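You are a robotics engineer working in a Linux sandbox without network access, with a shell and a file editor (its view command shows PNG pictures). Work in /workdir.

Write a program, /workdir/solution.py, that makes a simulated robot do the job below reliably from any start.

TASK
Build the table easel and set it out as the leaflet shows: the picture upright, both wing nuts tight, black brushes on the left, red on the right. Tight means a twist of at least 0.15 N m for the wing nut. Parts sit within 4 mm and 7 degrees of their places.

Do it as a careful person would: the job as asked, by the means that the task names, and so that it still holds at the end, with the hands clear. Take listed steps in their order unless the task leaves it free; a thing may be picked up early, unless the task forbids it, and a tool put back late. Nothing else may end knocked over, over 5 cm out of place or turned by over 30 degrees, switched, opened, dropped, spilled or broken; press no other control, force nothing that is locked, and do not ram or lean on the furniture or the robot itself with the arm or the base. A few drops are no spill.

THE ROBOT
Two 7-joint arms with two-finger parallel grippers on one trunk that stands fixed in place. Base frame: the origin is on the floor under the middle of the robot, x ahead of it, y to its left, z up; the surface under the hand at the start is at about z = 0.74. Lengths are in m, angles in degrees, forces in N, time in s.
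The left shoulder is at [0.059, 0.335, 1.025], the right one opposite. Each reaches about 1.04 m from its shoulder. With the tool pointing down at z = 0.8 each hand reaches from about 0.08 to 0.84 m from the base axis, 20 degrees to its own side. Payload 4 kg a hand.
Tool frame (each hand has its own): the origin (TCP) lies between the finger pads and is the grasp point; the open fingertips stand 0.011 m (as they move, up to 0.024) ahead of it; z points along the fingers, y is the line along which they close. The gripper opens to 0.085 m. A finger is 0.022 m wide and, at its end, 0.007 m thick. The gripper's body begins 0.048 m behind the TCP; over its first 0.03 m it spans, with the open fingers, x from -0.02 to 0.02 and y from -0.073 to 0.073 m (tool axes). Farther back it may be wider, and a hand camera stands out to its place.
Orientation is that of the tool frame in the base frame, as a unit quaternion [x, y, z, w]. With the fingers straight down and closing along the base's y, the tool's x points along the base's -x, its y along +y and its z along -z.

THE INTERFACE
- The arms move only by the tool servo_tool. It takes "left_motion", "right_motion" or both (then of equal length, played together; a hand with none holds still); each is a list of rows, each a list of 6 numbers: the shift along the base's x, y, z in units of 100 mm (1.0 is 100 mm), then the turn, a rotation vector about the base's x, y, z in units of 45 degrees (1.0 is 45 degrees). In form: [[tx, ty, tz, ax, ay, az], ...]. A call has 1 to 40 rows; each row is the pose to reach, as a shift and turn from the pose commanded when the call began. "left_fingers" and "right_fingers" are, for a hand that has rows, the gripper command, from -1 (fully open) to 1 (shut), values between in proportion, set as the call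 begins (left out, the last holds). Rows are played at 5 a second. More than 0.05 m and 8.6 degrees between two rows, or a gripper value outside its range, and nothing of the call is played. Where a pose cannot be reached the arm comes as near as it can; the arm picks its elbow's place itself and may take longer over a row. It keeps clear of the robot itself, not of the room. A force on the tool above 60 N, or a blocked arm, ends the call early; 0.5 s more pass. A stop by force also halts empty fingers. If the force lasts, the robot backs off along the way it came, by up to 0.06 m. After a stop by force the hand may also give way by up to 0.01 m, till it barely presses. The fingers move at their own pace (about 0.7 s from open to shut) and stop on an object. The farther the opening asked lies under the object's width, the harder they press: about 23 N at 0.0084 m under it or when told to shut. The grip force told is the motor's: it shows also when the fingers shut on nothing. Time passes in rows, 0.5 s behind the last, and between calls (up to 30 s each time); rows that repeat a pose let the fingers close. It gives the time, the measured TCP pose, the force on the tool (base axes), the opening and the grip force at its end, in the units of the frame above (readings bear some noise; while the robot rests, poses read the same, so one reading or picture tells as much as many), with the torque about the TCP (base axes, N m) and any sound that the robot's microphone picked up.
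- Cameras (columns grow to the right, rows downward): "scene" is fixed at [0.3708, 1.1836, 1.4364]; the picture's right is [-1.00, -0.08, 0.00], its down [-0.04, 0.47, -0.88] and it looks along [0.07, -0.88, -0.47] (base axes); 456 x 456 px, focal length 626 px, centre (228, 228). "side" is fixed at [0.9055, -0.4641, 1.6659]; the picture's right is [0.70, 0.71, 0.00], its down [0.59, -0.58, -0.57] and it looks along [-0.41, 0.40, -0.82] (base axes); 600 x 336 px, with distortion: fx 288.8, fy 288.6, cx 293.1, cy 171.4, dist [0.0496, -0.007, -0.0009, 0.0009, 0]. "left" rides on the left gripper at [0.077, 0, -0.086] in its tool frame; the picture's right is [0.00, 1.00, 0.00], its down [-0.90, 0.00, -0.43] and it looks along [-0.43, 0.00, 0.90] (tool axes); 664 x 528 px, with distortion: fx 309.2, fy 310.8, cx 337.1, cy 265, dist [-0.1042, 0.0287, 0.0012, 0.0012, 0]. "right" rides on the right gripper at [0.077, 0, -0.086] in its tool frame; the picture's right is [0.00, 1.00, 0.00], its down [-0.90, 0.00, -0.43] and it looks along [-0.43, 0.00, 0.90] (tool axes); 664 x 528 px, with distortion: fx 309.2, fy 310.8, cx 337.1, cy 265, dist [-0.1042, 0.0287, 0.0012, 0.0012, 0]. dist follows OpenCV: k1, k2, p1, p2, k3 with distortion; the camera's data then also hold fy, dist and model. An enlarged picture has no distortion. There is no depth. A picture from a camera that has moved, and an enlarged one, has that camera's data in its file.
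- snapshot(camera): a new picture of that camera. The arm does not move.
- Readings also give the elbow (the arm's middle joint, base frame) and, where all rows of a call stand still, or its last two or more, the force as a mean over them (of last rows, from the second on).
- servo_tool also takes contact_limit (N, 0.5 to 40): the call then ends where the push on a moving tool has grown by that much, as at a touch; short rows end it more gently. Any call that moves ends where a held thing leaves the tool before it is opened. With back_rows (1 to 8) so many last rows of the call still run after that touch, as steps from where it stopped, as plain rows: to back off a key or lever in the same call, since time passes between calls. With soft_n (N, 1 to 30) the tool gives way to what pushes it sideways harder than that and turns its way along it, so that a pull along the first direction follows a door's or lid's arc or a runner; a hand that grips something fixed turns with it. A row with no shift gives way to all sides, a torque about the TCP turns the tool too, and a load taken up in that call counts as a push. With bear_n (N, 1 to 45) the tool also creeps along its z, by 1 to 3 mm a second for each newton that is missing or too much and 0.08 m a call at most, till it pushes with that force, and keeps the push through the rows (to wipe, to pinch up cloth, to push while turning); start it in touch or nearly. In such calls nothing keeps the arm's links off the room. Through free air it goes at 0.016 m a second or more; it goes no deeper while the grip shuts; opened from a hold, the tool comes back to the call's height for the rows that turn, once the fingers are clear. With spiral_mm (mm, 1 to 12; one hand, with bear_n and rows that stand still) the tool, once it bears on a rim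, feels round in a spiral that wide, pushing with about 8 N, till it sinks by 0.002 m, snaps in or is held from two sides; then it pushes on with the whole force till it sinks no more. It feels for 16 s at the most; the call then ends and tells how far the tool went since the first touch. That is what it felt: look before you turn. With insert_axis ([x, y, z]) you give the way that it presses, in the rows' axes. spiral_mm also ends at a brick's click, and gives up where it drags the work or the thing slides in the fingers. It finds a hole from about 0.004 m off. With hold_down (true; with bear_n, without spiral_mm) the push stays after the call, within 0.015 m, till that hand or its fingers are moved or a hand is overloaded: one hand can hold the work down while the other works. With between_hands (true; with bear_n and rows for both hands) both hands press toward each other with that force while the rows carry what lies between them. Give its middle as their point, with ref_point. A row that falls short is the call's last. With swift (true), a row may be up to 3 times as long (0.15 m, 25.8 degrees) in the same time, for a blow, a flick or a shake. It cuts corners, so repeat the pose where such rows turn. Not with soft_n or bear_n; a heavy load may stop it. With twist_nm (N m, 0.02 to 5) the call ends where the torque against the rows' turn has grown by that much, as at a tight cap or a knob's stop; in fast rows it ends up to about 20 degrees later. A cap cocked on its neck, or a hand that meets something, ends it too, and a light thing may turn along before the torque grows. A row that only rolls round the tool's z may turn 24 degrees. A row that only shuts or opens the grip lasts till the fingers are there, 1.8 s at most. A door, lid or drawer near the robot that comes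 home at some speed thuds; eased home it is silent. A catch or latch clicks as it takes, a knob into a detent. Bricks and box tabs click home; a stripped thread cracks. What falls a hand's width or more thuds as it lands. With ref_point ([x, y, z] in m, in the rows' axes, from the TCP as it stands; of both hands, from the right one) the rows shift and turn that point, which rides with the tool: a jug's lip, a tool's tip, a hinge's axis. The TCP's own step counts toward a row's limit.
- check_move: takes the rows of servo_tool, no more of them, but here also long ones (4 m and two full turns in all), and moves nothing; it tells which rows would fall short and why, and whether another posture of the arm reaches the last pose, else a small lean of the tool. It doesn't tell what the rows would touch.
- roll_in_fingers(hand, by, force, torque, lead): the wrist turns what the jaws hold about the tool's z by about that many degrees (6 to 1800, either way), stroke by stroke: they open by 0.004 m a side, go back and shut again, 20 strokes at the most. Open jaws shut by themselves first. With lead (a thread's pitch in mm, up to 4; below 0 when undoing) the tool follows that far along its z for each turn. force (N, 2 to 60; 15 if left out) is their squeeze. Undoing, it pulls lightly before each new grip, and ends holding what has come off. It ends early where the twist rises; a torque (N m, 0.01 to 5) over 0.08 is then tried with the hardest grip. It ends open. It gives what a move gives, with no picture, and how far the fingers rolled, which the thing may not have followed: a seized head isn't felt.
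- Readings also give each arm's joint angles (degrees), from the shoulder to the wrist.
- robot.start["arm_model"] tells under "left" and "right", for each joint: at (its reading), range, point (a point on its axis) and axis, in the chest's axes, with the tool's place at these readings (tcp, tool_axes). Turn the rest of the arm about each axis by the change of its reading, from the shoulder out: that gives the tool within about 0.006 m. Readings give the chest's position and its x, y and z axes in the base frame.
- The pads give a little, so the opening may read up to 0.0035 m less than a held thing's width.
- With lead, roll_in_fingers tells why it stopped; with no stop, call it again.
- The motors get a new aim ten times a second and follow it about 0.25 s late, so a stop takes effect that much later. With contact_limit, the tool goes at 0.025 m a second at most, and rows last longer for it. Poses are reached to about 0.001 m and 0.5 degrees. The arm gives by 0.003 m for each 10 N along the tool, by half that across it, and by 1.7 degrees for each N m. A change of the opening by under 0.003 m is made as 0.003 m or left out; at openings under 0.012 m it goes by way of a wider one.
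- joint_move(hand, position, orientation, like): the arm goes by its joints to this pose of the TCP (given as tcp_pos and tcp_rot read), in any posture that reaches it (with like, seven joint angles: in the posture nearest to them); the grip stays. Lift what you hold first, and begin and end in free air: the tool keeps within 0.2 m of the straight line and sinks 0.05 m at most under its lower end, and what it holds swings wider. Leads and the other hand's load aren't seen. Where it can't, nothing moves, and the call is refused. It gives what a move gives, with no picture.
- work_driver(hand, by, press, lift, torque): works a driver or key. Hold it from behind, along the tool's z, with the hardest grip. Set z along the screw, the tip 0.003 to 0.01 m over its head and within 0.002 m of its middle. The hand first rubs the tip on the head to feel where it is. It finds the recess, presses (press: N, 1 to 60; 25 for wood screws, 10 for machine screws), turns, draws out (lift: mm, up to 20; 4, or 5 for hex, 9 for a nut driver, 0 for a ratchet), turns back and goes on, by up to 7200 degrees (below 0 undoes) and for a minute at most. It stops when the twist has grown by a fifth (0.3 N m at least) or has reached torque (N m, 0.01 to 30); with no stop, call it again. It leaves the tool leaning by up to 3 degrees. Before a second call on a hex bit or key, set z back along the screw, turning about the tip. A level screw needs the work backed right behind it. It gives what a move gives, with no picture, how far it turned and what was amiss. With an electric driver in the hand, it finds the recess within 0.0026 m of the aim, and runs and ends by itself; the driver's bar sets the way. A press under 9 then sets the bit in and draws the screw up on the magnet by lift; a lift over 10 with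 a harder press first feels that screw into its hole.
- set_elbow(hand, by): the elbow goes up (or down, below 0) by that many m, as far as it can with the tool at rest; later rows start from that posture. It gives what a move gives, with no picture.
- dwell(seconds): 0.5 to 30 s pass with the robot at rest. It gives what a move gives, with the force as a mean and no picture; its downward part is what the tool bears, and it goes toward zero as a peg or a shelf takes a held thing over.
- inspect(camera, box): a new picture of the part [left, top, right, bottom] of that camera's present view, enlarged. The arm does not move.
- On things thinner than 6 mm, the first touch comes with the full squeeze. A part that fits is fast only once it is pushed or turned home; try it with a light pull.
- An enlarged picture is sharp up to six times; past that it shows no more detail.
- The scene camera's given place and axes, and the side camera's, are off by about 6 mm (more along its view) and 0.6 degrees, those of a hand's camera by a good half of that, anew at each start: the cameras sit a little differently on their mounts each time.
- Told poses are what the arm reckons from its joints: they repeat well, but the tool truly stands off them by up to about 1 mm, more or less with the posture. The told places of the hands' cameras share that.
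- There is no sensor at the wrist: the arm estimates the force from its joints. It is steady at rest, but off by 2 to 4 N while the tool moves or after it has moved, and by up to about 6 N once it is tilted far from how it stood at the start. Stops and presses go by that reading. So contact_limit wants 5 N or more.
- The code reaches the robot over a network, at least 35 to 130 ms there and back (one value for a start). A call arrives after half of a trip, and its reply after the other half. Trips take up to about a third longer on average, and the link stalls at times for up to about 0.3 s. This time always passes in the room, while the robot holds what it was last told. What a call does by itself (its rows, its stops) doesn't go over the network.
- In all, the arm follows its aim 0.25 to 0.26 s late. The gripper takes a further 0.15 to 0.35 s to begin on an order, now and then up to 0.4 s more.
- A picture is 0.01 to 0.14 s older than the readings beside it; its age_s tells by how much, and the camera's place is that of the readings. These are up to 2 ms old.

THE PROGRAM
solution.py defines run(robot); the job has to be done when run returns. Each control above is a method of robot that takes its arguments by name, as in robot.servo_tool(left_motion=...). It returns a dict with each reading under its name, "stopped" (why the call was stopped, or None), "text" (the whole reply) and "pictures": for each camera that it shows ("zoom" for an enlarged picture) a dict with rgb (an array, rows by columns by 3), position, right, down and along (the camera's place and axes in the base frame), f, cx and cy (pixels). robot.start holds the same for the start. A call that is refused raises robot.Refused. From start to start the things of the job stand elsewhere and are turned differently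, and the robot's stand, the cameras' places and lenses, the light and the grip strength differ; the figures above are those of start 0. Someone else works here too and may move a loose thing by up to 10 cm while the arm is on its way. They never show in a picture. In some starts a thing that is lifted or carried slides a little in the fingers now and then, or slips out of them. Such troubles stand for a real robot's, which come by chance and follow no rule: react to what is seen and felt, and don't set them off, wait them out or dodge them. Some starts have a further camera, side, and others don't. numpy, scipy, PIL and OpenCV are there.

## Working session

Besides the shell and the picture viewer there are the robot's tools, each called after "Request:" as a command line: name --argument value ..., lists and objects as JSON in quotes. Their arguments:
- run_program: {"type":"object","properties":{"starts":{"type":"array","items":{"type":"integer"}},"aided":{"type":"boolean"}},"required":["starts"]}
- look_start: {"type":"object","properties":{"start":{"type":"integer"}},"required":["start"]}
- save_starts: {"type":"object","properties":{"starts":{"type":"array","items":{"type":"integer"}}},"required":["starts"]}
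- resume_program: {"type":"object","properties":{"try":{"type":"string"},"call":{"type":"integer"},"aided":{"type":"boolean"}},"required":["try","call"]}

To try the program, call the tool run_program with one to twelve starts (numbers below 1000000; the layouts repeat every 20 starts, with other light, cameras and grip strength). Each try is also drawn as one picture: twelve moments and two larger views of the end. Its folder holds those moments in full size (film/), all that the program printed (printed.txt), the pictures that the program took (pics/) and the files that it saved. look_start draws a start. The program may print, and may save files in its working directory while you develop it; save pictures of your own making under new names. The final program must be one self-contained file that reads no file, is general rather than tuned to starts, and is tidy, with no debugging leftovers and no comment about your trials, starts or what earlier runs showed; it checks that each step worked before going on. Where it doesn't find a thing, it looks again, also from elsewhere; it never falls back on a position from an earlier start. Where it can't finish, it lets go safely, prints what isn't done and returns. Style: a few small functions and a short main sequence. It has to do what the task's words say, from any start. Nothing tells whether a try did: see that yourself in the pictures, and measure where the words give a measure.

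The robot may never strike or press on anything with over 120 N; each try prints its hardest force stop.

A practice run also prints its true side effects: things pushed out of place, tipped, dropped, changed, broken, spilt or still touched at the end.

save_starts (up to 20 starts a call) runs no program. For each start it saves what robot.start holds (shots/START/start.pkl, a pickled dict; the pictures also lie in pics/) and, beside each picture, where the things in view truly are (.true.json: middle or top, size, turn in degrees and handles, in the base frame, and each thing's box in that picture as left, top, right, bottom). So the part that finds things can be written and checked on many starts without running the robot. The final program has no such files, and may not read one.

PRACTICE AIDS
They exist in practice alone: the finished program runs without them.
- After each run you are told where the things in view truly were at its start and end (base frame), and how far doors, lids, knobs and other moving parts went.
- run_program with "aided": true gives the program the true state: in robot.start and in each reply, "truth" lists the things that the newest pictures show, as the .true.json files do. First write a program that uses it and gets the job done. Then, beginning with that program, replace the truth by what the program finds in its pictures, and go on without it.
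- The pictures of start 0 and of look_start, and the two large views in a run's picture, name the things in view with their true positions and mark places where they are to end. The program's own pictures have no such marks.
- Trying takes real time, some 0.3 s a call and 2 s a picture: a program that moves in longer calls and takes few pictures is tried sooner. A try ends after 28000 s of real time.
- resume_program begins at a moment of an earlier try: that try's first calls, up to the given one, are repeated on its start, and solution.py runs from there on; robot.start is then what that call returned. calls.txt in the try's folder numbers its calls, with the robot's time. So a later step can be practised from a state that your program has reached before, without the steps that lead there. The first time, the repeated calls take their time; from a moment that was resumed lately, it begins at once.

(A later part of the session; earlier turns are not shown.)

```bash
cd /workdir; cat dev/d_parts.py dev/e_hand.py
```

```text
# ----------------------------------------------------------------------------------------------
# The kit, in mm. Each part's frame has x away from the robot, y to the left and z up as it is laid out.
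# ----------------------------------------------------------------------------------------------
TABLE = 0.74
SIDES = {'right': -1, 'left': 1}
SOCKETS = shift(0.0572, 0, 0.055) @ ry(11)      # the top of the leaning block, in the base's frame
FOOT = SOCKETS @ shift(z=-0.030)                # midway between the feet of the uprights
STUD = shift(z=0.226)                           # the tip of an upright's screw
CAMERA = shift(0.077, 0, -0.086) @ turn([-19.93, -19.93, 88.4])
FULL_OPENING = 0.0853
TIPS = [0, 1, 5, 6]                             # which of the gripper's boxes are the fingers' ends


def at(x=0.0, y=0.0, z=0.0):
    """A shift given in mm."""
    return shift(x * MM, y * MM, z * MM)


def base_shape():
    shape = Shape(8).block((-100, -150, 0), (100, 150, 18.4)).block((-21, -85, -40), (21, 85, 0), SOCKETS)
    for side in (-1, 1):
        shape.square(0, 60 * side, 0, 18.6, SOCKETS)
        shape.block((0, 128.2 * side - 14, 18), (90, 128.2 * side + 14, 53.6))
        shape.ring(18, 128.2 * side, 53.6, 5.4, count=12).ring(72, 128.2 * side, 53.6, 5.4, count=12)
        shape.ring(-62.2, 112.2 * side, 27.8, 22.7).ring(-62.2, 112.2 * side, 27.8, 26)
        for yaw in range(0, 360, 45):
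            shape.solid((23.5, -9, 18), (24.5, 9, 27.5), at(-62.2, 112.2 * side) @ rz(yaw))
        for low, high in (((24, 20), (28, 56)), ((-28, 20), (-24, 56)), ((-28, 56), (28, 60))):
            shape.block((*low, 18.4), (*high, 24), at(-64.2) @ rz(90 - 90 * side), foot=True)
    return shape


def tray_shape(front, holder_x, holder_size):
    shape = Shape(10).solid((front, -115, 0), (front + 300, 115, 6))
    for inset in (0, 5):
        x0, x1, y = front + inset, front + 300 - inset, 115 - inset
        shape.outline([(x0, -y, 9.6), (x1, -y, 9.6), (x1, y, 9.6), (x0, y, 9.6)])
    for x in (front, front + 295):
        shape.solid((x, -115, 0), (x + 5, 115, 10))
    for y in (-115, 110):
        shape.solid((front, y, 0), (front + 300, y + 5, 10))
    width, length, height = holder_size
    return shape.block((holder_x - width / 2, -length / 2, 6), (holder_x + width / 2, length / 2, height))


def wood_tray_shape():
    shape = tray_shape(-165, 108, (32.8, 168, 32.5))
    for x in (40, 62):
        shape.solid((x, -62, 6), (x + 8, -38, 25.5)).solid((x, 38, 6), (x + 8, 62, 25.5))
    for y in (-35, 35):
        shape.solid((-81, y - 5, 6), (-45, y + 5, 14)).solid((-136, y - 5, 6), (-120, y + 5, 13))
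    return shape


def small_tray_shape():
    shape = tray_shape(-156, 117, (30, 200, 37.5))
    for y in (25, 75):
        shape.solid((-60, y - 7, 6), (-36, y + 7, 23)).solid((-65, -y - 4, 6), (-57, -y + 4, 14))
    return shape


def stud_shape(count):
    """The screw on top of an upright, about its tip."""
    shape = Shape().ring(0, 0, 0, 2.05, count=count).ring(0, 0, -1, 2.95, count=count, soft=True)
    return shape.rod((0, 0, -10), (0, 0, -1.5), 2.95, count=count // 2).solid((-1.4, -1.4, -21), (1.4, 1.4, 0))


def upright_shape():
    shape = Shape(8).block((-9, -9, 0), (9, 9, 201), foot=True).solid((-7, -7, 201), (7, 7, 205))
    shape.outline([(-7, -7, 205), (7, -7, 205), (7, 7, 205), (-7, 7, 205)])
    for side in (rz(0), rz(90), rz(180), rz(270)):
        shape.edge((9, -9, 0), (9, 9, 0), X, frame=side, count=8)
    return shape.ring(0, 0, 0, 3.1, frame=at(-9, 0, 50) @ ry(-90), count=12).include(stud_shape(8), STUD)


def peg_shape():
    shape = Shape().rod((-13, 0, 0), (-1, 0, 0), 7).rod((5, 0, 0), (22, 0, 0), 3).solid((-16, -5, -5), (0, 5, 5))
    shape.ring(0, 0, -0.2, 7, frame=ry(90), soft=True).ring(0, 0, 15.45, 6.6, frame=ry(-90), soft=True)
    return shape.ring(0, 0, 25.2, 2.5, frame=ry(90), count=16, soft=True).solid((0, -2, -2), (25, 2, 2))


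def slider_shape(length, thickness, lip):
    """The ledge or the clamp bar: a slat with two square holes and a lip along its front."""
    shape = Shape(6).block((-24, -length / 2, 0), (24, length / 2, thickness), foot=True)
    shape.block((-24, -length / 2, lip[0]), (-20, length / 2, lip[1]))
    return shape.square(7, 60, thickness, 19.2).square(7, -60, thickness, 19.2)


def rail_shape():
    return Shape(6).block((-12, -80, 0), (12, 80, 10), foot=True).ring(0, 60, 10, 3.66).ring(0, -60, 10, 3.66)


def nut_shape():
    shape = Shape(2).rod((0, 0, 1), (0, 0, 8), 7, count=5).solid((-4.5, -4.5, 0), (4.5, 4.5, 9))
    shape.ring(0, 0, 0, 6.9, face=-Z, wall=True).ring(0, 0, 9, 6.9, wall=True).ring(0, 0, 9, 2.7, count=8)
    wing = np.array([(7, 2), (13, 5), (16, 15.3), (15.3, 17.2), (13, 18.1), (10, 18), (8.2, 16.5), (5.8, 9)])
    for side in (rz(0), rz(180)):
        shape.solid((-2, 8.5, 6), (2, 13.5, 17), side)
        for a, b in zip(wing, wing[1:]):
            count = int(np.ceil(np.linalg.norm(b - a) / 1.5))
            shape.edge((2, *a), (2, *b), X, frame=side, count=count).edge((-2, *a), (-2, *b), -X, frame=side, count=count)
    return shape


def pot_shape():
    shape = Shape().ring(0, 0, 42, 22, count=36, wall=True).ring(0, 0, 42, 19, count=36).rod((0, 0, 4), (0, 0, 38), 22)
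    shape.ring(0, 0, 0.3, 22, face=-Z, count=24, wall=True)
    for yaw in (0, 45, 90, 135):
        shape.solid((-20, -8.4, 0), (20, 8.4, 41), rz(yaw))
    return shape


def brush_shape():
    shape = Shape().rod((0, 0, 4), (0, 0, 35), 4.0, 4.46, count=8).rod((0, 0, 35), (0, 0, 60), 4.46, 4.8, count=6)
    shape.rod((0, 0, 60), (0, 0, 85), 4.8, 5.3, count=6).rod((0, 0, 85), (0, 0, 110), 5.3, 4.9, count=6)
    return shape.ring(0, 0, 0.3, 3.9, face=-Z, count=16, wall=True).solid((-3, -3, 0), (3, 3, 168))


SHAPES = {
    'base': base_shape(), 'wood tray': wood_tray_shape(), 'small tray': small_tray_shape(),
    'upright': upright_shape(), 'peg': peg_shape(), 'ledge': slider_shape(190, 16, (16, 23)),
    'picture': Shape(6).block((-6, -74, 0), (6, 74, 105), foot=True), 'clamp bar': slider_shape(170, 14.2, (-7, 0)),
    'head rail': rail_shape(), 'washer': Shape().ring(0, 0, 2, 9, count=32).ring(0, 0, 2, 3.4).solid((-6, -6, 0), (6, 6, 2)),
    'nut': nut_shape(), 'palette': Shape(5).block((-23, -55, 0), (23, 55, 16), foot=True), 'pot': pot_shape(),
    'brush': brush_shape(),
}

# Where the parts are packed, in their tray's frame.
PACKED = {
    'wood tray': [('upright', at(108, -60, 6)), ('upright', at(108, 60, 6)), ('ledge', at(0, 0, 6)),
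                  ('picture', at(55, 0, 6)), ('clamp bar', at(-65, 0, 14.4)), ('head rail', at(-128, 0, 13))],
    'small tray': [('peg', at(-62, 75, 21)), ('peg', at(-62, 25, 21)), ('washer', at(-61, -25, 15)),
                   ('washer', at(-61, -75, 15)), ('palette', at(0, 0, 6))]
                  + [('brush', at(117, y, 6)) for y in (75, 25, -25, -75)],
}

# The ways in which a loose part may lie, the handiest first: its middle over the origin and its length along y.
RESTS = {
    'upright': [at(0, 113, 9) @ rx(90) @ rz(roll) for roll in (-90, 0, 180, 90)],
    'peg': [at(0, -4.5, 7) @ rz(90), at(z=16) @ ry(-90)],
    'ledge': [at(), at(-11, 0, 24) @ ry(90), at(11, 0, 24) @ ry(-90), at(z=19.5) @ ry(171)],
    'picture': [at(), at(-52.5, 0, 6) @ ry(90), at(52.5, 0, 6) @ ry(-90)],
    'clamp bar': [at(z=3.7) @ ry(9), at(-4, 0, 24) @ ry(90), at(4, 0, 24) @ ry(-90), at(z=14.2) @ ry(180)],
    'head rail': [at(), at(-5, 0, 12) @ ry(90)],
    'washer': [at()],
    'nut': [at()] + [at(-9, 0, 7) @ ry(90) @ rz(roll) for roll in (-19, 19)] + [at(-7, 0, 11.4) @ ry(124)],
    'palette': [at(), at(-8, 0, 23) @ ry(90), at(z=16) @ ry(180)],
    'pot': [at(), at(-21, 0, 22) @ ry(90)],
    'brush': [at(0, 84, 5) @ rx(90)],
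}
LEANS = {'upright': 30, 'peg': 30, 'ledge': 10, 'clamp bar': 10, 'head rail': 20, 'nut': 28, 'palette': 10, 'pot': 15, 'brush': 20}
FOOTPRINTS = {'upright': (18, 226), 'peg': (14, 40), 'ledge': (48, 190), 'picture': (105, 148), 'clamp bar': (48, 170),
              'head rail': (24, 160), 'washer': (18, 18), 'nut': (26, 26), 'palette': (46, 110), 'pot': (44, 44),
              'brush': (10, 168)}

# The logarithms of red over green and of green over blue.
CHROMAS = {'nut': (0.16, 0.5), 'pot': (-0.42, -0.22), 'clamp bar': (0.34, 0.22), 'peg': (0.34, 0.22),
           'upright': (0.28, 0.42), 'ledge': (0.28, 0.42), 'head rail': (0.28, 0.42)}


def finger_tip(opening):
    """How far the fingertips stand ahead of the TCP, in mm."""
    return np.sqrt(57 ** 2 - (opening / MM / 2 - 5) ** 2) - 32.7


@functools.lru_cache(maxsize=None)
def gripper_boxes(opening):
    """The gripper, its camera and the wrist in the tool's frame."""
    half, tip, shape = opening / MM / 2, finger_tip(opening), Shape()
    lean = np.degrees(np.arcsin((half - 5) / 57))
    for side in (rz(0), rz(180)):
        shape.solid((-11, half, tip - 38), (11, half + 7.3, tip), side)
        shape.solid((-8, half + 7, tip - 38), (8, half + 13.5, tip - 5), side)
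        shape.solid((-14, half + 3, tip - 58), (14, half + 31, tip - 39), side)
        shape.solid((-19.5, -6, -6), (19.5, 6, 62), side @ at(0, 12.7, -77) @ rx(-lean))
        shape.solid((-14, -7, -48), (14, 8, 0), side @ at(0, half + 26, tip - 49) @ rx(36 - 0.85 * lean))
    shape.solid((-20, -37, -92), (20, 37, -48)).solid((-55, -20, -128), (-20, 20, -78)).solid((63, -22, -122), (100, 22, -80))
    shape.solid((-38, -38, -150), (38, 38, -90)).solid((-45, -45, -345), (45, 45, -150))
    return shape.solid((45, -47, -185), (75, 47, -150)).boxes


def pad_shape(opening):
    half, tip = opening / MM / 2, finger_tip(opening)
    shape = Shape(4)
    for side in (rz(0), rz(180)):
        shape.block((-11.3, half, tip - 37), (11.3, half + 7.1, tip - 0.2), side, foot=True)
    return shape


# ----------------------------------------------------------------------------------------------
# The hands and what stands around them
# ----------------------------------------------------------------------------------------------
ROOM = 0.018        # the least gap to things on a way through the air
SLIDE = 0.015       # and that much more under a load, which may slide in the fingers


class Trouble(Exception):
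    """A step did not work."""


class Lost(Trouble):
    """A part is not where it was thought to be."""

    def __init__(self, part):
        super().__init__(f'the {part.kind} is not where it was')
        self.part = part


class Part:
    def __init__(self, kind, pose):
        self.kind, self.pose, self.shape = kind, pose, SHAPES[kind]
        self.seat = None        # once it is built in, its place in the base's frame
        self.fast = False       # whether it has been checked there
        self.lay = pose         # where it was last at rest
        self.colour = None
        self.failed = []        # grips that did not work on it

    @property
    def middle(self):
        corners = corners_of(self.shape.boxes)
        return carry(self.pose, (corners.min(axis=0) + corners.max(axis=0)) / 2)

    @property
    def boxes(self):
        return self.pose @ self.shape.boxes


class Bench:
    """All that is known of the table."""

    def __init__(self, robot):
        self.parts, self.lost = [], []
        self.strays = np.zeros((0, 6))      # points in the scans, with their colours, that no part accounts for
        self.clutter = NO_BOXES
        self.table = Shape().solid((0, -1000, 640), (1300, 1000, 740)).boxes
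        self.hands = {side: Hand(robot, side, self) for side in SIDES}

    def all(self, kind):
        return [part for part in self.parts if part.kind == kind]

    @property
    def base(self):
        return self.all('base')[0]

    def seated(self, seat):
        return next((part for part in self.parts if np.array_equal(part.seat, seat)), None)

    @property
    def built(self):
        """The base, the uprights on it, and then the other parts that are in their seats."""
        seated = [part for part in self.parts if part.seat is not None]
        return [self.base] + sorted(seated, key=lambda part: part.kind != 'upright')

    def screens(self, *but):
        """The boxes of the parts, which may hide things from a camera."""
        return np.concatenate([NO_BOXES] + [part.boxes for part in self.parts if part not in but])

    def things(self, *but):
        return np.concatenate([self.screens(*but), self.table, self.clutter])

    def obstacles(self, hand):
        return np.concatenate([self.things(hand.load), hand.other.boxes()])

    def floor(self, points, *but):
        """The height of whatever would bear a thing laid down at each of the points."""
        heights = np.full(len(points), TABLE)
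        for box in self.screens(*but):
            top = box[2, 3] + np.abs(box[2, :3]).max()
            if top < TABLE + 0.065:
                heights[(distance_to([box], np.c_[points[:, :2], np.full(len(points), box[2, 3])]) < MM) & (heights < top)] = top
        return heights

    def distances(self, points):
        """How far each point lies from the nearest part, the trays' bare floors aside."""
        return distance_to([box for part in self.parts for box in part.boxes[part.kind in PACKED:]], points[:, :3])

    def note(self, points):
        """Keeps the points that no part accounts for, and makes columns to keep clear of where they crowd."""
        distances = self.distances(points)
        self.strays, points = points[distances > 0.005], points[distances > 0.025]
        if self.parts:
            points = points[distance_to([self.base.boxes[0] @ np.diag([1, 1, 30, 1])], points[:, :3]) > 0.01]
        voxels, counts = np.unique(np.floor((points[:, :3] - TABLE * Z) / 0.015), axis=0, return_counts=True)
        heights = {(x, y): z for x, y, z in voxels[counts > 30] if z > 0}
        self.clutter = np.array([at(15 * x + 7.5, 15 * y + 7.5, TABLE / MM) @ np.diag([0.0075, 0.0075, 0.015 * (z + 1), 1])
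                                 for (x, y), z in heights.items()]).reshape(-1, 4, 4)

    def tops(self, *but):
        """Points on the things that are tall enough to be in a forearm's way."""
        corners = corners_of(self.things(*but))
        return np.unique(np.round(corners[corners[:, 2] > TABLE + 0.15] / 0.03), axis=0) * 0.03


class Hand:
    """One arm with its gripper and camera. pose is where the tool is meant to be, felt where it reads."""

    def __init__(self, robot, side, bench):
        self.robot, self.side, self.bench = robot, side, bench
        self.chain = Chain(robot.start, side)
        self.mount, self.bias = np.zeros(6), np.eye(4)
        self.lens = View(robot.start['pictures'][side], self.mount)
        self.load = None                        # the part in the fingers
        self.hold = self.taken = None           # its pose in the tool's frame: now, and as it was taken
        self.width = 0.0                        # the opening as it was taken
        self.misses = 0                         # how often it has failed to put its load in
        self.read(robot.start)
        self.pose = self.felt

    @property
    def other(self):
        return self.bench.hands['left' if self.side == 'right' else 'right']

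    @property
    def felt(self):
        return self.told @ self.bias

    def boxes(self):
        """The gripper in the base frame."""
        return self.felt @ gripper_boxes(round(self.opening, 3))

    def read(self, reply):
        self.told = shift(*reply[self.side + '_tcp_pos'])
        self.told[:3, :3] = Rotation.from_quat(reply[self.side + '_tcp_rot']).as_matrix()
        self.joints = np.array(reply[self.side + '_joint angles'], float)
        self.force = np.array(reply[self.side + '_ft_force'], float)
        self.torque = np.array(reply[self.side + '_ft_torque'], float)
        self.opening = reply[self.side + '_opening']
        if self.load:
            self.load.pose = self.felt @ self.hold
            if self.opening < self.width - 3.5 * MM or 'left the tool' in (reply['stopped'] or ''):
                part, self.load, self.pose = self.load, None, self.felt
                raise Lost(part)

    def pick_up(self, part, hold):
        self.load, self.hold, self.taken, self.width, self.misses = part, hold, hold, self.opening, 0

    @property
    def grip(self):
        """The grip that the hand has on its load."""
        return types.SimpleNamespace(pose=inv(self.hold), width=self.width, open=self.width + 9 * MM, blind=False)

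    def let_go(self):
        self.load = None
        self.fingers(self.width + 9 * MM)

    def back_off(self, distance):
        """Draws the fingers back along themselves."""
        start = self.felt if apart(self.pose, self.felt)[0] > 3 * MM else self.pose
        self.follow(line(start, start @ shift(z=-0.015), 0.005) + line(start @ shift(z=-0.015), start @ shift(z=-distance), 0.015))
        self.pose = self.felt

    def follow(self, poses, **options):
        """Plays one row for each pose. Gives the reason if it was stopped."""
        for first in range(0, len(poses), 40):
            some = poses[first:first + 40]
            rows = [[*(place_of(pose) - place_of(self.pose)) * 10, *turn_of(pose @ inv(self.pose)) / 45] for pose in some]
            reply = self.robot.servo_tool(**{self.side + '_motion': np.round(rows, 6).tolist()}, **options)
            self.read(reply)
            astray = reply['stopped'] or 'bear_n' in options or 'soft_n' in options
            self.pose = self.felt if astray else some[-1]
            if reply['stopped']:
                return reply['stopped']
        return None

    def go(self, *poses, step=0.025, **options):
        return self.follow(path_through([self.pose, *poses], step)[1:] + [poses[-1]], **options)

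    def fingers(self, opening):
        command = float(np.clip(1 - 2 * opening / FULL_OPENING, -1, 1))
        self.follow([self.pose], **{self.side + '_fingers': command})

    def look(self, points=None):
        """A new picture from this hand's camera, enlarged about the points if they fill little of it."""
        box = None
        if points is not None:
            self.lens.told = self.felt @ CAMERA
            pixels = self.lens.project(points)
            middle, half = (pixels.max(axis=0) + pixels.min(axis=0)) / 2, np.ptp(pixels, axis=0) / 2 + 12
            half = np.array(self.lens.size) / 2 * max(0.2, *(2 * half / self.lens.size))
            if half[0] < 0.4 * self.lens.size[0]:
                middle = np.clip(middle, half, self.lens.size - half)
                box = [int(value) for value in (*middle - half, *middle + half)]
        if box:
            picture = self.robot.inspect(camera=self.side, box=box)['pictures']['zoom']
        else:
            picture = self.robot.snapshot(camera=self.side)['pictures'][self.side]
        view = View(picture, self.mount)
        self.bias = inv(self.told) @ view.told @ inv(CAMERA)
        self.settle()
        view.screens = np.concatenate([self.boxes()[:11], self.other.boxes()])
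        if self.load:
            self.load.pose = self.felt @ self.hold
        return view

    def settle(self):
        """With the tool in free air, brings the pose that it is meant to have nearer to the one that it has."""
        distance, angle = apart(self.pose, self.felt)
        self.pose = self.felt if distance > 2 * MM or angle > 0.8 else line(self.pose, self.felt, distance / 3.5 + 1e-9)[0]

    def travel(self, goal, then=(), short=False):
        """Takes the tool to the goal by a clear way, in a posture that lets it go on through the poses in then.

        With short it stays in free air, before the last straight piece."""
        for ahead in (None, 0.42, 0.55):
            if ahead:
                self.rise_to(ahead, 0.25 * SIDES[self.side], 1.12)
            route = self.best_route(goal, then)
            if route:
                return self.drive(*route[:2], route[2][:1] if short else route[2])
        raise Trouble('there is no clear way for the arm')

    def drive(self, leave, posture, arrive):
        """Servoes through some poses, swings to the posture if there is one, and servoes through the others."""
        if posture is None:
            stop = self.follow(leave + arrive + arrive[-1:])
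        else:
            stop = self.follow(leave) or self.swing(posture) or self.go(arrive[0]) or self.follow(arrive[1:] + arrive[-1:])
        if stop or apart(self.felt, arrive[-1])[0] > 6 * MM:
            self.pose = self.felt
            trace('short', arrive[-1], self.felt, self.joints, posture)
            raise Trouble(stop or 'the arm fell short')
        self.settle()

    def best_route(self, goal, then=()):
        """The first route that is about as good as can be, else the best of them, else None."""
        self.mind_surroundings()
        wanted = self.chain.postures_for([goal, *then], self.joints)
        if not wanted:
            raise Trouble('the arm cannot reach there')
        best = np.inf, None
        for cost, route in itertools.islice(self.routes(goal, then, wanted), 60):
            best = min(best, (cost, route), key=lambda option: option[0])
            if best[0] < wanted[0][0] + 0.6:
                break
        return best[1]

    def routes(self, goal, then, wanted):
        """Clear routes to the goal with their costs, the shortest first."""
        chain, gap = self.chain, self.gap_finder(SLIDE)
        limit = max(BEARABLE, chain.strain(self.joints[None])[0] + 1)
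        onward = path_through([goal, *then], 0.1, 20)
        outs = [(out, *chain.track(self.joints, line(self.pose, out, 0.03), limit)) for out in self.ways_out(self.pose)]
        pairs = itertools.product([out[:2] for out in outs if np.isfinite(out[2][0])], self.ways_out(goal))
        for (out, start), back in sorted(pairs, key=lambda pair: length_of([self.pose, pair[0][0], pair[1], goal])):
            leave = [] if out is self.pose else line(self.pose, out, 0.02) + [out]
            arrive = [back] if back is goal else [back] + line(back, goal, 0.02)
            if all(gap(pose) > ROOM for pose in line(out, back, 0.015, 4)):
                end, strain = chain.track(start, line(out, back, 0.04) + arrive, limit)
                cost = 0.02 * strain[0] + chain.track(end, onward)[1][0]
                yield cost, (leave + line(out, back, 0.04), None, arrive)
            for cost, posture in wanted:
                end, strain = chain.track(posture, line(goal, back, 0.03))
                postures = np.linspace(start[0], end[0], int(np.abs(end - start).max() / 2) + 2)
                if max(strain[0], *chain.strain(postures)) < limit and all(gap(pose) > ROOM for pose in chain.forward(postures)[0]):
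                    yield cost + 0.02 * strain[0] + 0.3, (leave, end[0], arrive)

    def mind_surroundings(self):
        self.chain.avoid = np.concatenate([self.other.chain.column, self.other.chain.limbs(self.other.joints)[0]])
        self.chain.tops = self.bench.tops(self.load)

    def gap_finder(self, slid=0.0):
        """A function that tells how near to things the gripper and its load, if it slid down, come with the tool at a pose."""
        gripper, obstacles = gripper_boxes(round(self.opening, 3)), self.bench.obstacles(self)
        load = self.hold @ self.load.shape.boxes if self.load else NO_BOXES
        return lambda pose: clearance(np.concatenate([pose @ gripper, pose @ load, moved(pose, -slid * Z) @ load]), obstacles, ROOM + MM)

    def ways_out(self, pose):
        """Poses in free air that the tool gets to in a straight line without coming nearer to anything."""
        gap, air = self.gap_finder(), self.gap_finder(SLIDE)
        least, found = min(gap(pose) - 1.5 * MM, 0.011), [pose] * bool(air(pose) > ROOM)
        for way in unit([Z, Z - X, Z - 0.2 * X, Z - pose[:3, 2], -pose[:3, 2], Z + 0.3 * Y, Z - 0.3 * Y]):
            for step in range(1, 27):
                out = moved(pose, 0.01 * step * way)
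                if gap(out) < least:
                    break
                if step in (4, 8, 15, 26) and air(out) > ROOM and all(apart(out, other)[0] > 0.035 for other in found):
                    found.append(out)
        return found

    def swing(self, posture):
        """Moves the joints straight to the posture, a piece at a time."""
        for step in np.linspace(self.joints, posture, int(np.abs(posture - self.joints).max() / 50) + 2)[1:]:
            pose = self.chain.forward(step)[0][0]
            try:
                reply = self.robot.joint_move(hand=self.side, position=place_of(pose).tolist(), like=step.tolist(),
                                              orientation=Rotation.from_matrix(pose[:3, :3]).as_quat().tolist())
            except self.robot.Refused as refusal:
                trace('refused', refusal, self.joints, step)
                return str(refusal)
            self.read(reply)
            self.pose = self.felt
            if reply['stopped']:
                return reply['stopped']
        return None

    def travel_to_easiest(self, goals, flaw=lambda goal: 0):
        """Goes to one of the goals; the earlier ones in the list are the better."""
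        self.mind_surroundings()
        gap = self.gap_finder(SLIDE)
        goals = [goal for goal in goals if gap(goal) > ROOM]
        costs = [self.chain.effort([goal], self.joints) + 0.03 * rank + 3 * flaw(goal) for rank, goal in enumerate(goals)]
        for rank in np.argsort(costs)[:min(5, np.isfinite(costs).sum())]:
            route = self.best_route(goals[rank])
            if route:
                return self.drive(*route)
        raise Trouble('there is no room for the hand')

    @property
    def yaw(self):
        return yaw_of(self.pose @ ry(180))

    def go_and_look(self, target, distance, yaws=None, leans=(10, 25, -10, 40), points=None, unlike=None):
        """A view of the target from about that distance, the wrist leant toward the shoulder, unlike another view."""
        yaws = self.yaw + np.array([0, 35, -35, 80, -80, 180]) if yaws is None else yaws
        axis = unit(np.cross(Z, self.chain.points[1] - target))
        eye = place_of(CAMERA) + distance * unit((-0.26, 0, 0.97))
        goals = [shift(*target) @ turn(axis * lean) @ pointing(yaw, 0) @ shift(*-eye) for lean in leans for yaw in yaws]
        things = self.bench.screens()
        eyes = [place_of(goal @ CAMERA) for goal in goals]
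        self.travel_to_easiest([goal for goal, eye in zip(goals, eyes)
                                if not (unlike and np.linalg.norm(eye - place_of(unlike.pose)) < 0.35 * distance)],
                               lambda goal: hidden(place_of(goal @ CAMERA), around(shift(*target + 0.015 * Z), 0.012), things).mean())
        return self.look(points)

    def scan(self):
        """Three views, each a small step from the first."""
        camera, views = self.pose @ CAMERA, [self.look()]
        for step in (shift(x=0.04), shift(y=0.04)):
            self.travel(camera @ step @ inv(CAMERA))
            views.append(self.look())
        return views

    def rise_to(self, x, y, z):
        """Goes to that place, pointing down."""
        self.travel_to_easiest([shift(x, y, z) @ pointing(self.yaw + more, 0) for more in (0, 25, -25, 60, -60)])

    def park(self):
        """Takes the hand out of the other's way."""
        place = np.array([0.38, 0.45 * SIDES[self.side], 1.1])
        if np.linalg.norm(place_of(self.pose) - place) > 0.03:
            self.rise_to(*place)
```

```bash
cd /workdir; cat dev/f_survey.py
```

```text
# ----------------------------------------------------------------------------------------------
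# Finding things
# ----------------------------------------------------------------------------------------------
SURE = 0.64         # the least support with which a part counts as seen
CELL = 0.002
CELLS = np.stack(np.meshgrid(np.arange(0.1, 1.05, CELL), np.arange(-0.8, 0.8, CELL), [0.0], indexing='ij'), -1)[:, :, 0]


def top_view(view, height):
    """The view's colours at the cells of a level plane, the table's grey as 1, and which cells it shows."""
    points = CELLS + height * Z
    pixels = view.project(points)
    colours = view.sample(view.rgb, pixels).astype(np.float32) + 4
    shown = view.inside(pixels) & ~hidden_cells(view, height, view.screens)
    return colours / view.grey, shown


def hidden_cells(view, height, boxes):
    """The cells of a level plane that the boxes hide from the view."""
    eye, mask = place_of(view.pose), np.zeros(CELLS.shape[:2], np.uint8)
    for corners in corners_of(boxes).reshape(-1, 8, 3):
        if height < corners[:, 2].max() and corners[:, 2].min() < eye[2]:
            cast = eye + (corners - eye) * (eye[2] - height) / np.clip(eye[2] - corners[:, 2:], 0.005, eye[2] - height)
            cv2.fillConvexPoly(mask, cv2.convexHull(np.round((cast - CELLS[0, 0])[:, 1::-1] / CELL).astype(np.int32)), 1)
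    return mask > 0


def is_wood(colours):
    return colours[..., 0] > 1.28 * colours[..., 2]


def is_felt(colours):
    return (colours[..., 1] > 1.05 * colours[..., 0]) & (colours[..., 1] > 0.95 * colours[..., 2]) & (colours[..., 0] < 0.6)


def vote(views, height, test):
    """For each cell, the share of the views that show it which find the test true."""
    tops = [top_view(view, height) for view in views]
    return sum(shown & test(colours) for colours, shown in tops) / np.maximum(1, sum(shown for _, shown in tops))


def rectangles(votes, size, band, yaws, count):
    """Where rectangles lie that have the votes in a band inside their outline and none outside, the best first."""
    offsets = np.stack(np.meshgrid(*[np.arange(-110, 111) * CELL] * 2, [0.0], indexing='ij'), -1)[:, :, 0]
    scores = []
    for yaw in yaws:
        over = (np.abs(carry(rz(-yaw), offsets))[..., :2] - np.array(size) / 2).max(axis=2)
        inner, border = (over < 0) & (over > -band), (over >= 0) & (over < 0.014)
        kernel = inner / inner.sum() - border / border.sum()
        scores.append(cv2.filter2D(np.float32(votes), -1, kernel, borderType=cv2.BORDER_CONSTANT))
    best, turns, found = np.max(scores, axis=0), np.argmax(scores, axis=0), []
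    while len(found) < count and best.max() > 0.02:
        cell = np.unravel_index(best.argmax(), best.shape)
        found.append(shift(*CELLS[cell] + TABLE * Z) @ rz(yaws[turns[cell]]))
        trace('  rectangle', found[-1], best.max())
        best[np.linalg.norm(CELLS - CELLS[cell], axis=2) < max(0.025, 0.4 * max(size))] = 0
    return found


def locate(views, shape, guess, reach, turning, screens=NO_BOXES):
    """A shape that lies flat within reach mm and turning degrees of the guess: its pose and the views' support."""
    step = max(1.0, reach / 8)
    pose, _ = search(views, shape, guess, grid((reach, step), (reach, step), None, None, None, (turning, step * 0.6)), step, screens)
    return refine(views, shape, pose, (step * 2, step * 2, 0.3, 0.05, 0.05, step), (step + 1, 2, 1, 0.7), screens)


def find_base(bench, views):
    """The base is the wooden rectangle that has its edges."""
    guesses = rectangles(vote(views, 0.76, is_wood), (0.2, 0.3), 0.1, range(-40, 41, 2), 3)
    changes = grid((21, 3), (21, 3), None, None, None, (4, 2))
    fits = [search([view], SHAPES['base'], guess, changes, 3) for guess in guesses for view in views]
    if not fits:
        raise Trouble('the base was not found')
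    trace('bases', np.array([fit[1] for fit in fits]))
    bench.parts.append(Part('base', max(fits, key=lambda fit: fit[1])[0]))


def calibrate(hand):
    """Finds how the hand's camera sits on its mount, from its fingers and from views of the base all round."""
    base, views, places = hand.bench.base, [], []
    first, way = hand.yaw, np.sign(hand.joints[6])
    for yaw, distance, leans in ((140, 0.32, (10, 25, -5)), (80, 0.26, (30, 15, 0)), (20, 0.3, (15, 30, 0))):
        views.append(hand.go_and_look(carry(base.pose, (0, 0, 0.03)), distance, first + way * (yaw + np.array([0, 25])), leans))
        pose, _ = search(views[-1:], base.shape, base.pose, grid((22, 2), (22, 2), (8, 8), None, None, (3, 1.5)), 2)
        places.append(place_of(refine(views[-1:], base.shape, pose, (4, 4, 8, 0.3, 0.3, 2), (4, 3, 2, 1))[0]))
    terms = np.concatenate([np.c_[np.eye(3)[:, :2], -view.pose[:3, :3]] for view in views])
    solution = np.linalg.lstsq(terms, np.concatenate(places - base.pose[2, 3] * Z), rcond=None)[0]
    hand.mount[:3] += solution[2:] / MM
    guess = shift(*solution[:2], base.pose[2, 3]) @ rz(yaw_of(pose))
    base.pose, support = refine(views, base.shape, guess, (3, 3, 0.3, 0.02, 0.02, 2), (3, 2, 1.5, 1, 0.7),
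                                fingers=pad_shape(hand.opening))
    trace('calibrate', hand.side, hand.mount, base.pose, support)
    if support < 0.5:
        raise Trouble('the base does not look as it should')
    return views


def find_tray(bench, hand, kind, middle, views):
    """The tray on that hand's side of the base, and the parts packed in it."""
    beside = (CELLS[..., 1] - bench.base.pose[1, 3]) * SIDES[hand.side] > 0.2
    for guess in rectangles(vote(views, 0.748, is_felt) * beside, (0.26, 0.22), 0.02, range(-40, 41, 2), 2):
        view = hand.go_and_look(place_of(guess), 0.42)
        pose, _ = search([view], SHAPES[kind], guess @ at(-middle), grid((78, 3), (15, 3), None, None, None, (4, 2)), 2.5)
        packed = np.concatenate([pose @ place @ SHAPES[name].boxes for name, place in PACKED[kind]])
        pose, support = locate([view], SHAPES[kind], pose, 6, 2, packed)
        trace(kind, pose, support)
        if support > 0.5:
            bench.parts += [Part(kind, pose)] + [Part(name, pose @ place) for name, place in PACKED[kind]]
            return view
    raise Trouble(f'the {kind} was not found')


def points_of(scans):
    """The points that the scans show on and above the table."""
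    points = np.concatenate([stereo(views[0], other) for views in scans for other in views[1:]])
    return points[((points[:, :3] > (0.14, -0.8, TABLE - 0.012)) & (points[:, :3] < (1.05, 0.8, 1.05))).all(axis=1)]


def chroma_match(kind, colours):
    """From 0 to 1, how well each colour suits the kind of part."""
    if kind not in CHROMAS:
        return np.ones(len(colours))
    return np.exp(-0.5 * ((-np.diff(np.log(colours)) - CHROMAS[kind]) ** 2).sum(axis=1) / 0.13 ** 2)


def leads(bench, kind, points, near, count):
    """Places where points of the part's colour make a patch of about its size, with nothing tall on it."""
    def tally(weights):
        cells = [np.append(values, values[-1] + CELL) - CELL / 2 for values in (CELLS[:, 0, 0], CELLS[0, :, 1])]
        return np.histogram2d(points[:, 0], points[:, 1], cells, weights=weights)[0]
    low = points[:, 2] < TABLE + 0.075
    weights = low * np.clip(bench.distances(points) / 0.012 - 0.25, 0, 1) ** 2 * (0.06 + chroma_match(kind, points[:, 3:]))
    votes = np.minimum(cv2.GaussianBlur(tally(weights), (0, 0), 1.5), 1)
    votes /= 1 + 3 * cv2.blur(tally(~low * 1.0), (35, 35)) + (np.linalg.norm((CELLS - near)[..., :2], axis=2) / 0.5) ** 2
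    width, length = FOOTPRINTS[kind]
    return rectangles(votes, np.array([width + 8, length + 8]) * MM, 0.02, range(0, 180, 6 if length > 100 else 45), count)


def bedded(bench, frame, length):
    """The frame raised and sloped so that a thing of that length along its y lies on whatever is there."""
    steps = np.linspace(-0.5, 0.5, 30) * length * MM
    heights = bench.floor(carry(frame, np.outer(steps, Y))) - frame[2, 3]
    slopes = (heights[15:, None] - heights[:15]) / (steps[15:, None] - steps[:15])
    middles = heights[:15] - slopes * steps[:15]
    return frame @ shift(z=middles.max()) @ rx(np.degrees(np.arctan(slopes.flat[middles.argmax()])))


def recognise(bench, kind, lead, views):
    """The pose in which the part, lying in any way about the lead, suits the views best, and their support."""
    shape, screens, length = SHAPES[kind], bench.screens(), FOOTPRINTS[kind][1]
    if length > 100:
        frames = [bedded(bench, lead, length) @ rz(yaw) for yaw in (0, 180)]
        changes, blur = grid((14, 2), (34, 2), None, None, None, (8, 2)), 2.0
    else:
        floors = np.unique(np.round(bench.floor(around(lead, 0.012)), 3))
        frames = [moved(lead, (floor - TABLE) * Z) @ rz(yaw) for floor in floors for yaw in range(0, 360, 15)]
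        changes, blur = grid((13.5, 1.5), (13.5, 1.5)), 1.3
    guesses = [(*search(views[:1], shape, frame @ rest, inv(rest) @ changes @ rest, blur, screens), index)
               for index, rest in enumerate(RESTS[kind]) for frame in frames]
    guesses = [guess for index in range(len(RESTS[kind]))
               for guess in sorted(guesses, key=lambda guess: -guess[1] * (guess[2] == index))[:3]]
    spread = np.repeat((3, min(10, 400 / length)), 3)
    fits = [refine(views, shape, guess[0], spread, (4, 3, 2, 1.5, 1, 0.7), screens) for guess in guesses]
    pose, support = max(fits, key=lambda fit: fit[1])
    pixels = [view.project(carry(pose, view.contour(shape, pose, screens)[0])) for view in views]
    colour = max(chroma_match(kind, (view.sample(view.rgb, 0.85 * some + 0.15 * some.mean(axis=0)) + 4.0) / view.grey).mean()
                 for view, some in zip(views, pixels)) if min(map(len, pixels)) else 0
    trace('recognise', kind, lead, pose, support, colour, np.array([fit[1] for fit in fits]))
    return pose, support * (colour > 0.08)


def nearest_hand(bench, place):
    hand = bench.hands['left' if place[1] > 0 else 'right']
    hand.other.park()
    hand.fingers(FULL_OPENING)
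    return hand


def examine(bench, kind, lead):
    """Looks closely at a lead from two sides. Gives the pose of the part if it lies there."""
    hand, radius = nearest_hand(bench, place_of(lead)), FOOTPRINTS[kind][1] * MM / 2 + 0.02
    views = [hand.go_and_look(place_of(lead), 0.27 + radius / 2, points=around(lead, radius))]
    views.append(hand.go_and_look(place_of(lead), 0.27 + radius / 2, points=around(lead, radius), unlike=views[0]))
    pose, support = recognise(bench, kind, lead, views)
    return pose if support > SURE else None


def find(bench, kind, near, points=None):
    """Finds a part that the bench does not know of: among the points, else in new scans ever farther from near."""
    places = [np.array([x, y, TABLE]) for x in (0.35, 0.55, 0.75) for y in (-0.5, -0.2, 0.1, 0.4)]
    places = [near] + sorted(places, key=lambda place: np.linalg.norm(place - near))
    seen = []
    for place in [None] * (points is not None) + places:
        try:
            if place is not None:
                hand = nearest_hand(bench, place)
                hand.go_and_look(place, 0.4)
                points = points_of([hand.scan()])
            for lead in leads(bench, kind, points, near, 4):
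                if sum(apart(lead, other)[0] < 0.015 for other in seen) < 2:
                    seen.append(lead)
                    pose = examine(bench, kind, lead)
                    if pose is not None:
                        return pose
        except Trouble as trouble:
            trace('find', trouble)
    raise Trouble(f'the {kind} was not found')


def survey(bench):
    """Finds all the parts, and whatever else stands about."""
    scans = []
    for side, hand in bench.hands.items():
        hand.other.park()
        for ahead, tilt in ((0.35, 0), (0.57, 12)):
            hand.travel_to_easiest([shift(ahead, 0.24 * SIDES[side], 1.15) @ pointing(yaw, tilt) for yaw in (0, -15, 15)])
            scans.append(hand.scan())
    bench.note(points_of(scans))
    views = [views[0] for views in scans]
    find_base(bench, views)
    for side, kind, middle in (('left', 'wood tray', -35), ('right', 'small tray', -23)):
        bench.hands[side].other.park()
        views += calibrate(bench.hands[side])
        views.append(find_tray(bench, bench.hands[side], kind, middle, views))
        check_packed(bench, kind, views[-1])
    bench.note(points_of(scans))


def check_packed(bench, kind, view):
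    """Keeps those of a tray's parts that the view shows in their places."""
    for part in bench.parts[-len(PACKED[kind]):]:
        pose, support = refine([view], part.shape, part.pose, (2, 2, 0.4, 0.4, 0.4, 1.5), screens=bench.screens(part))
        trace('packed', part.kind, inv(part.pose) @ pose, support)
        if part.kind == 'brush':
            colour = np.median(view.sample(view.rgb, view.project(carry(part.pose, np.outer(np.arange(50, 105, 5) * MM, Z)))), axis=0)
            part.colour = 'red' if colour[0] > 1.4 * colour[1] + 10 else 'black'
            trace(part.colour, colour)
        if support < 0.4:
            bench.parts.remove(part)
```

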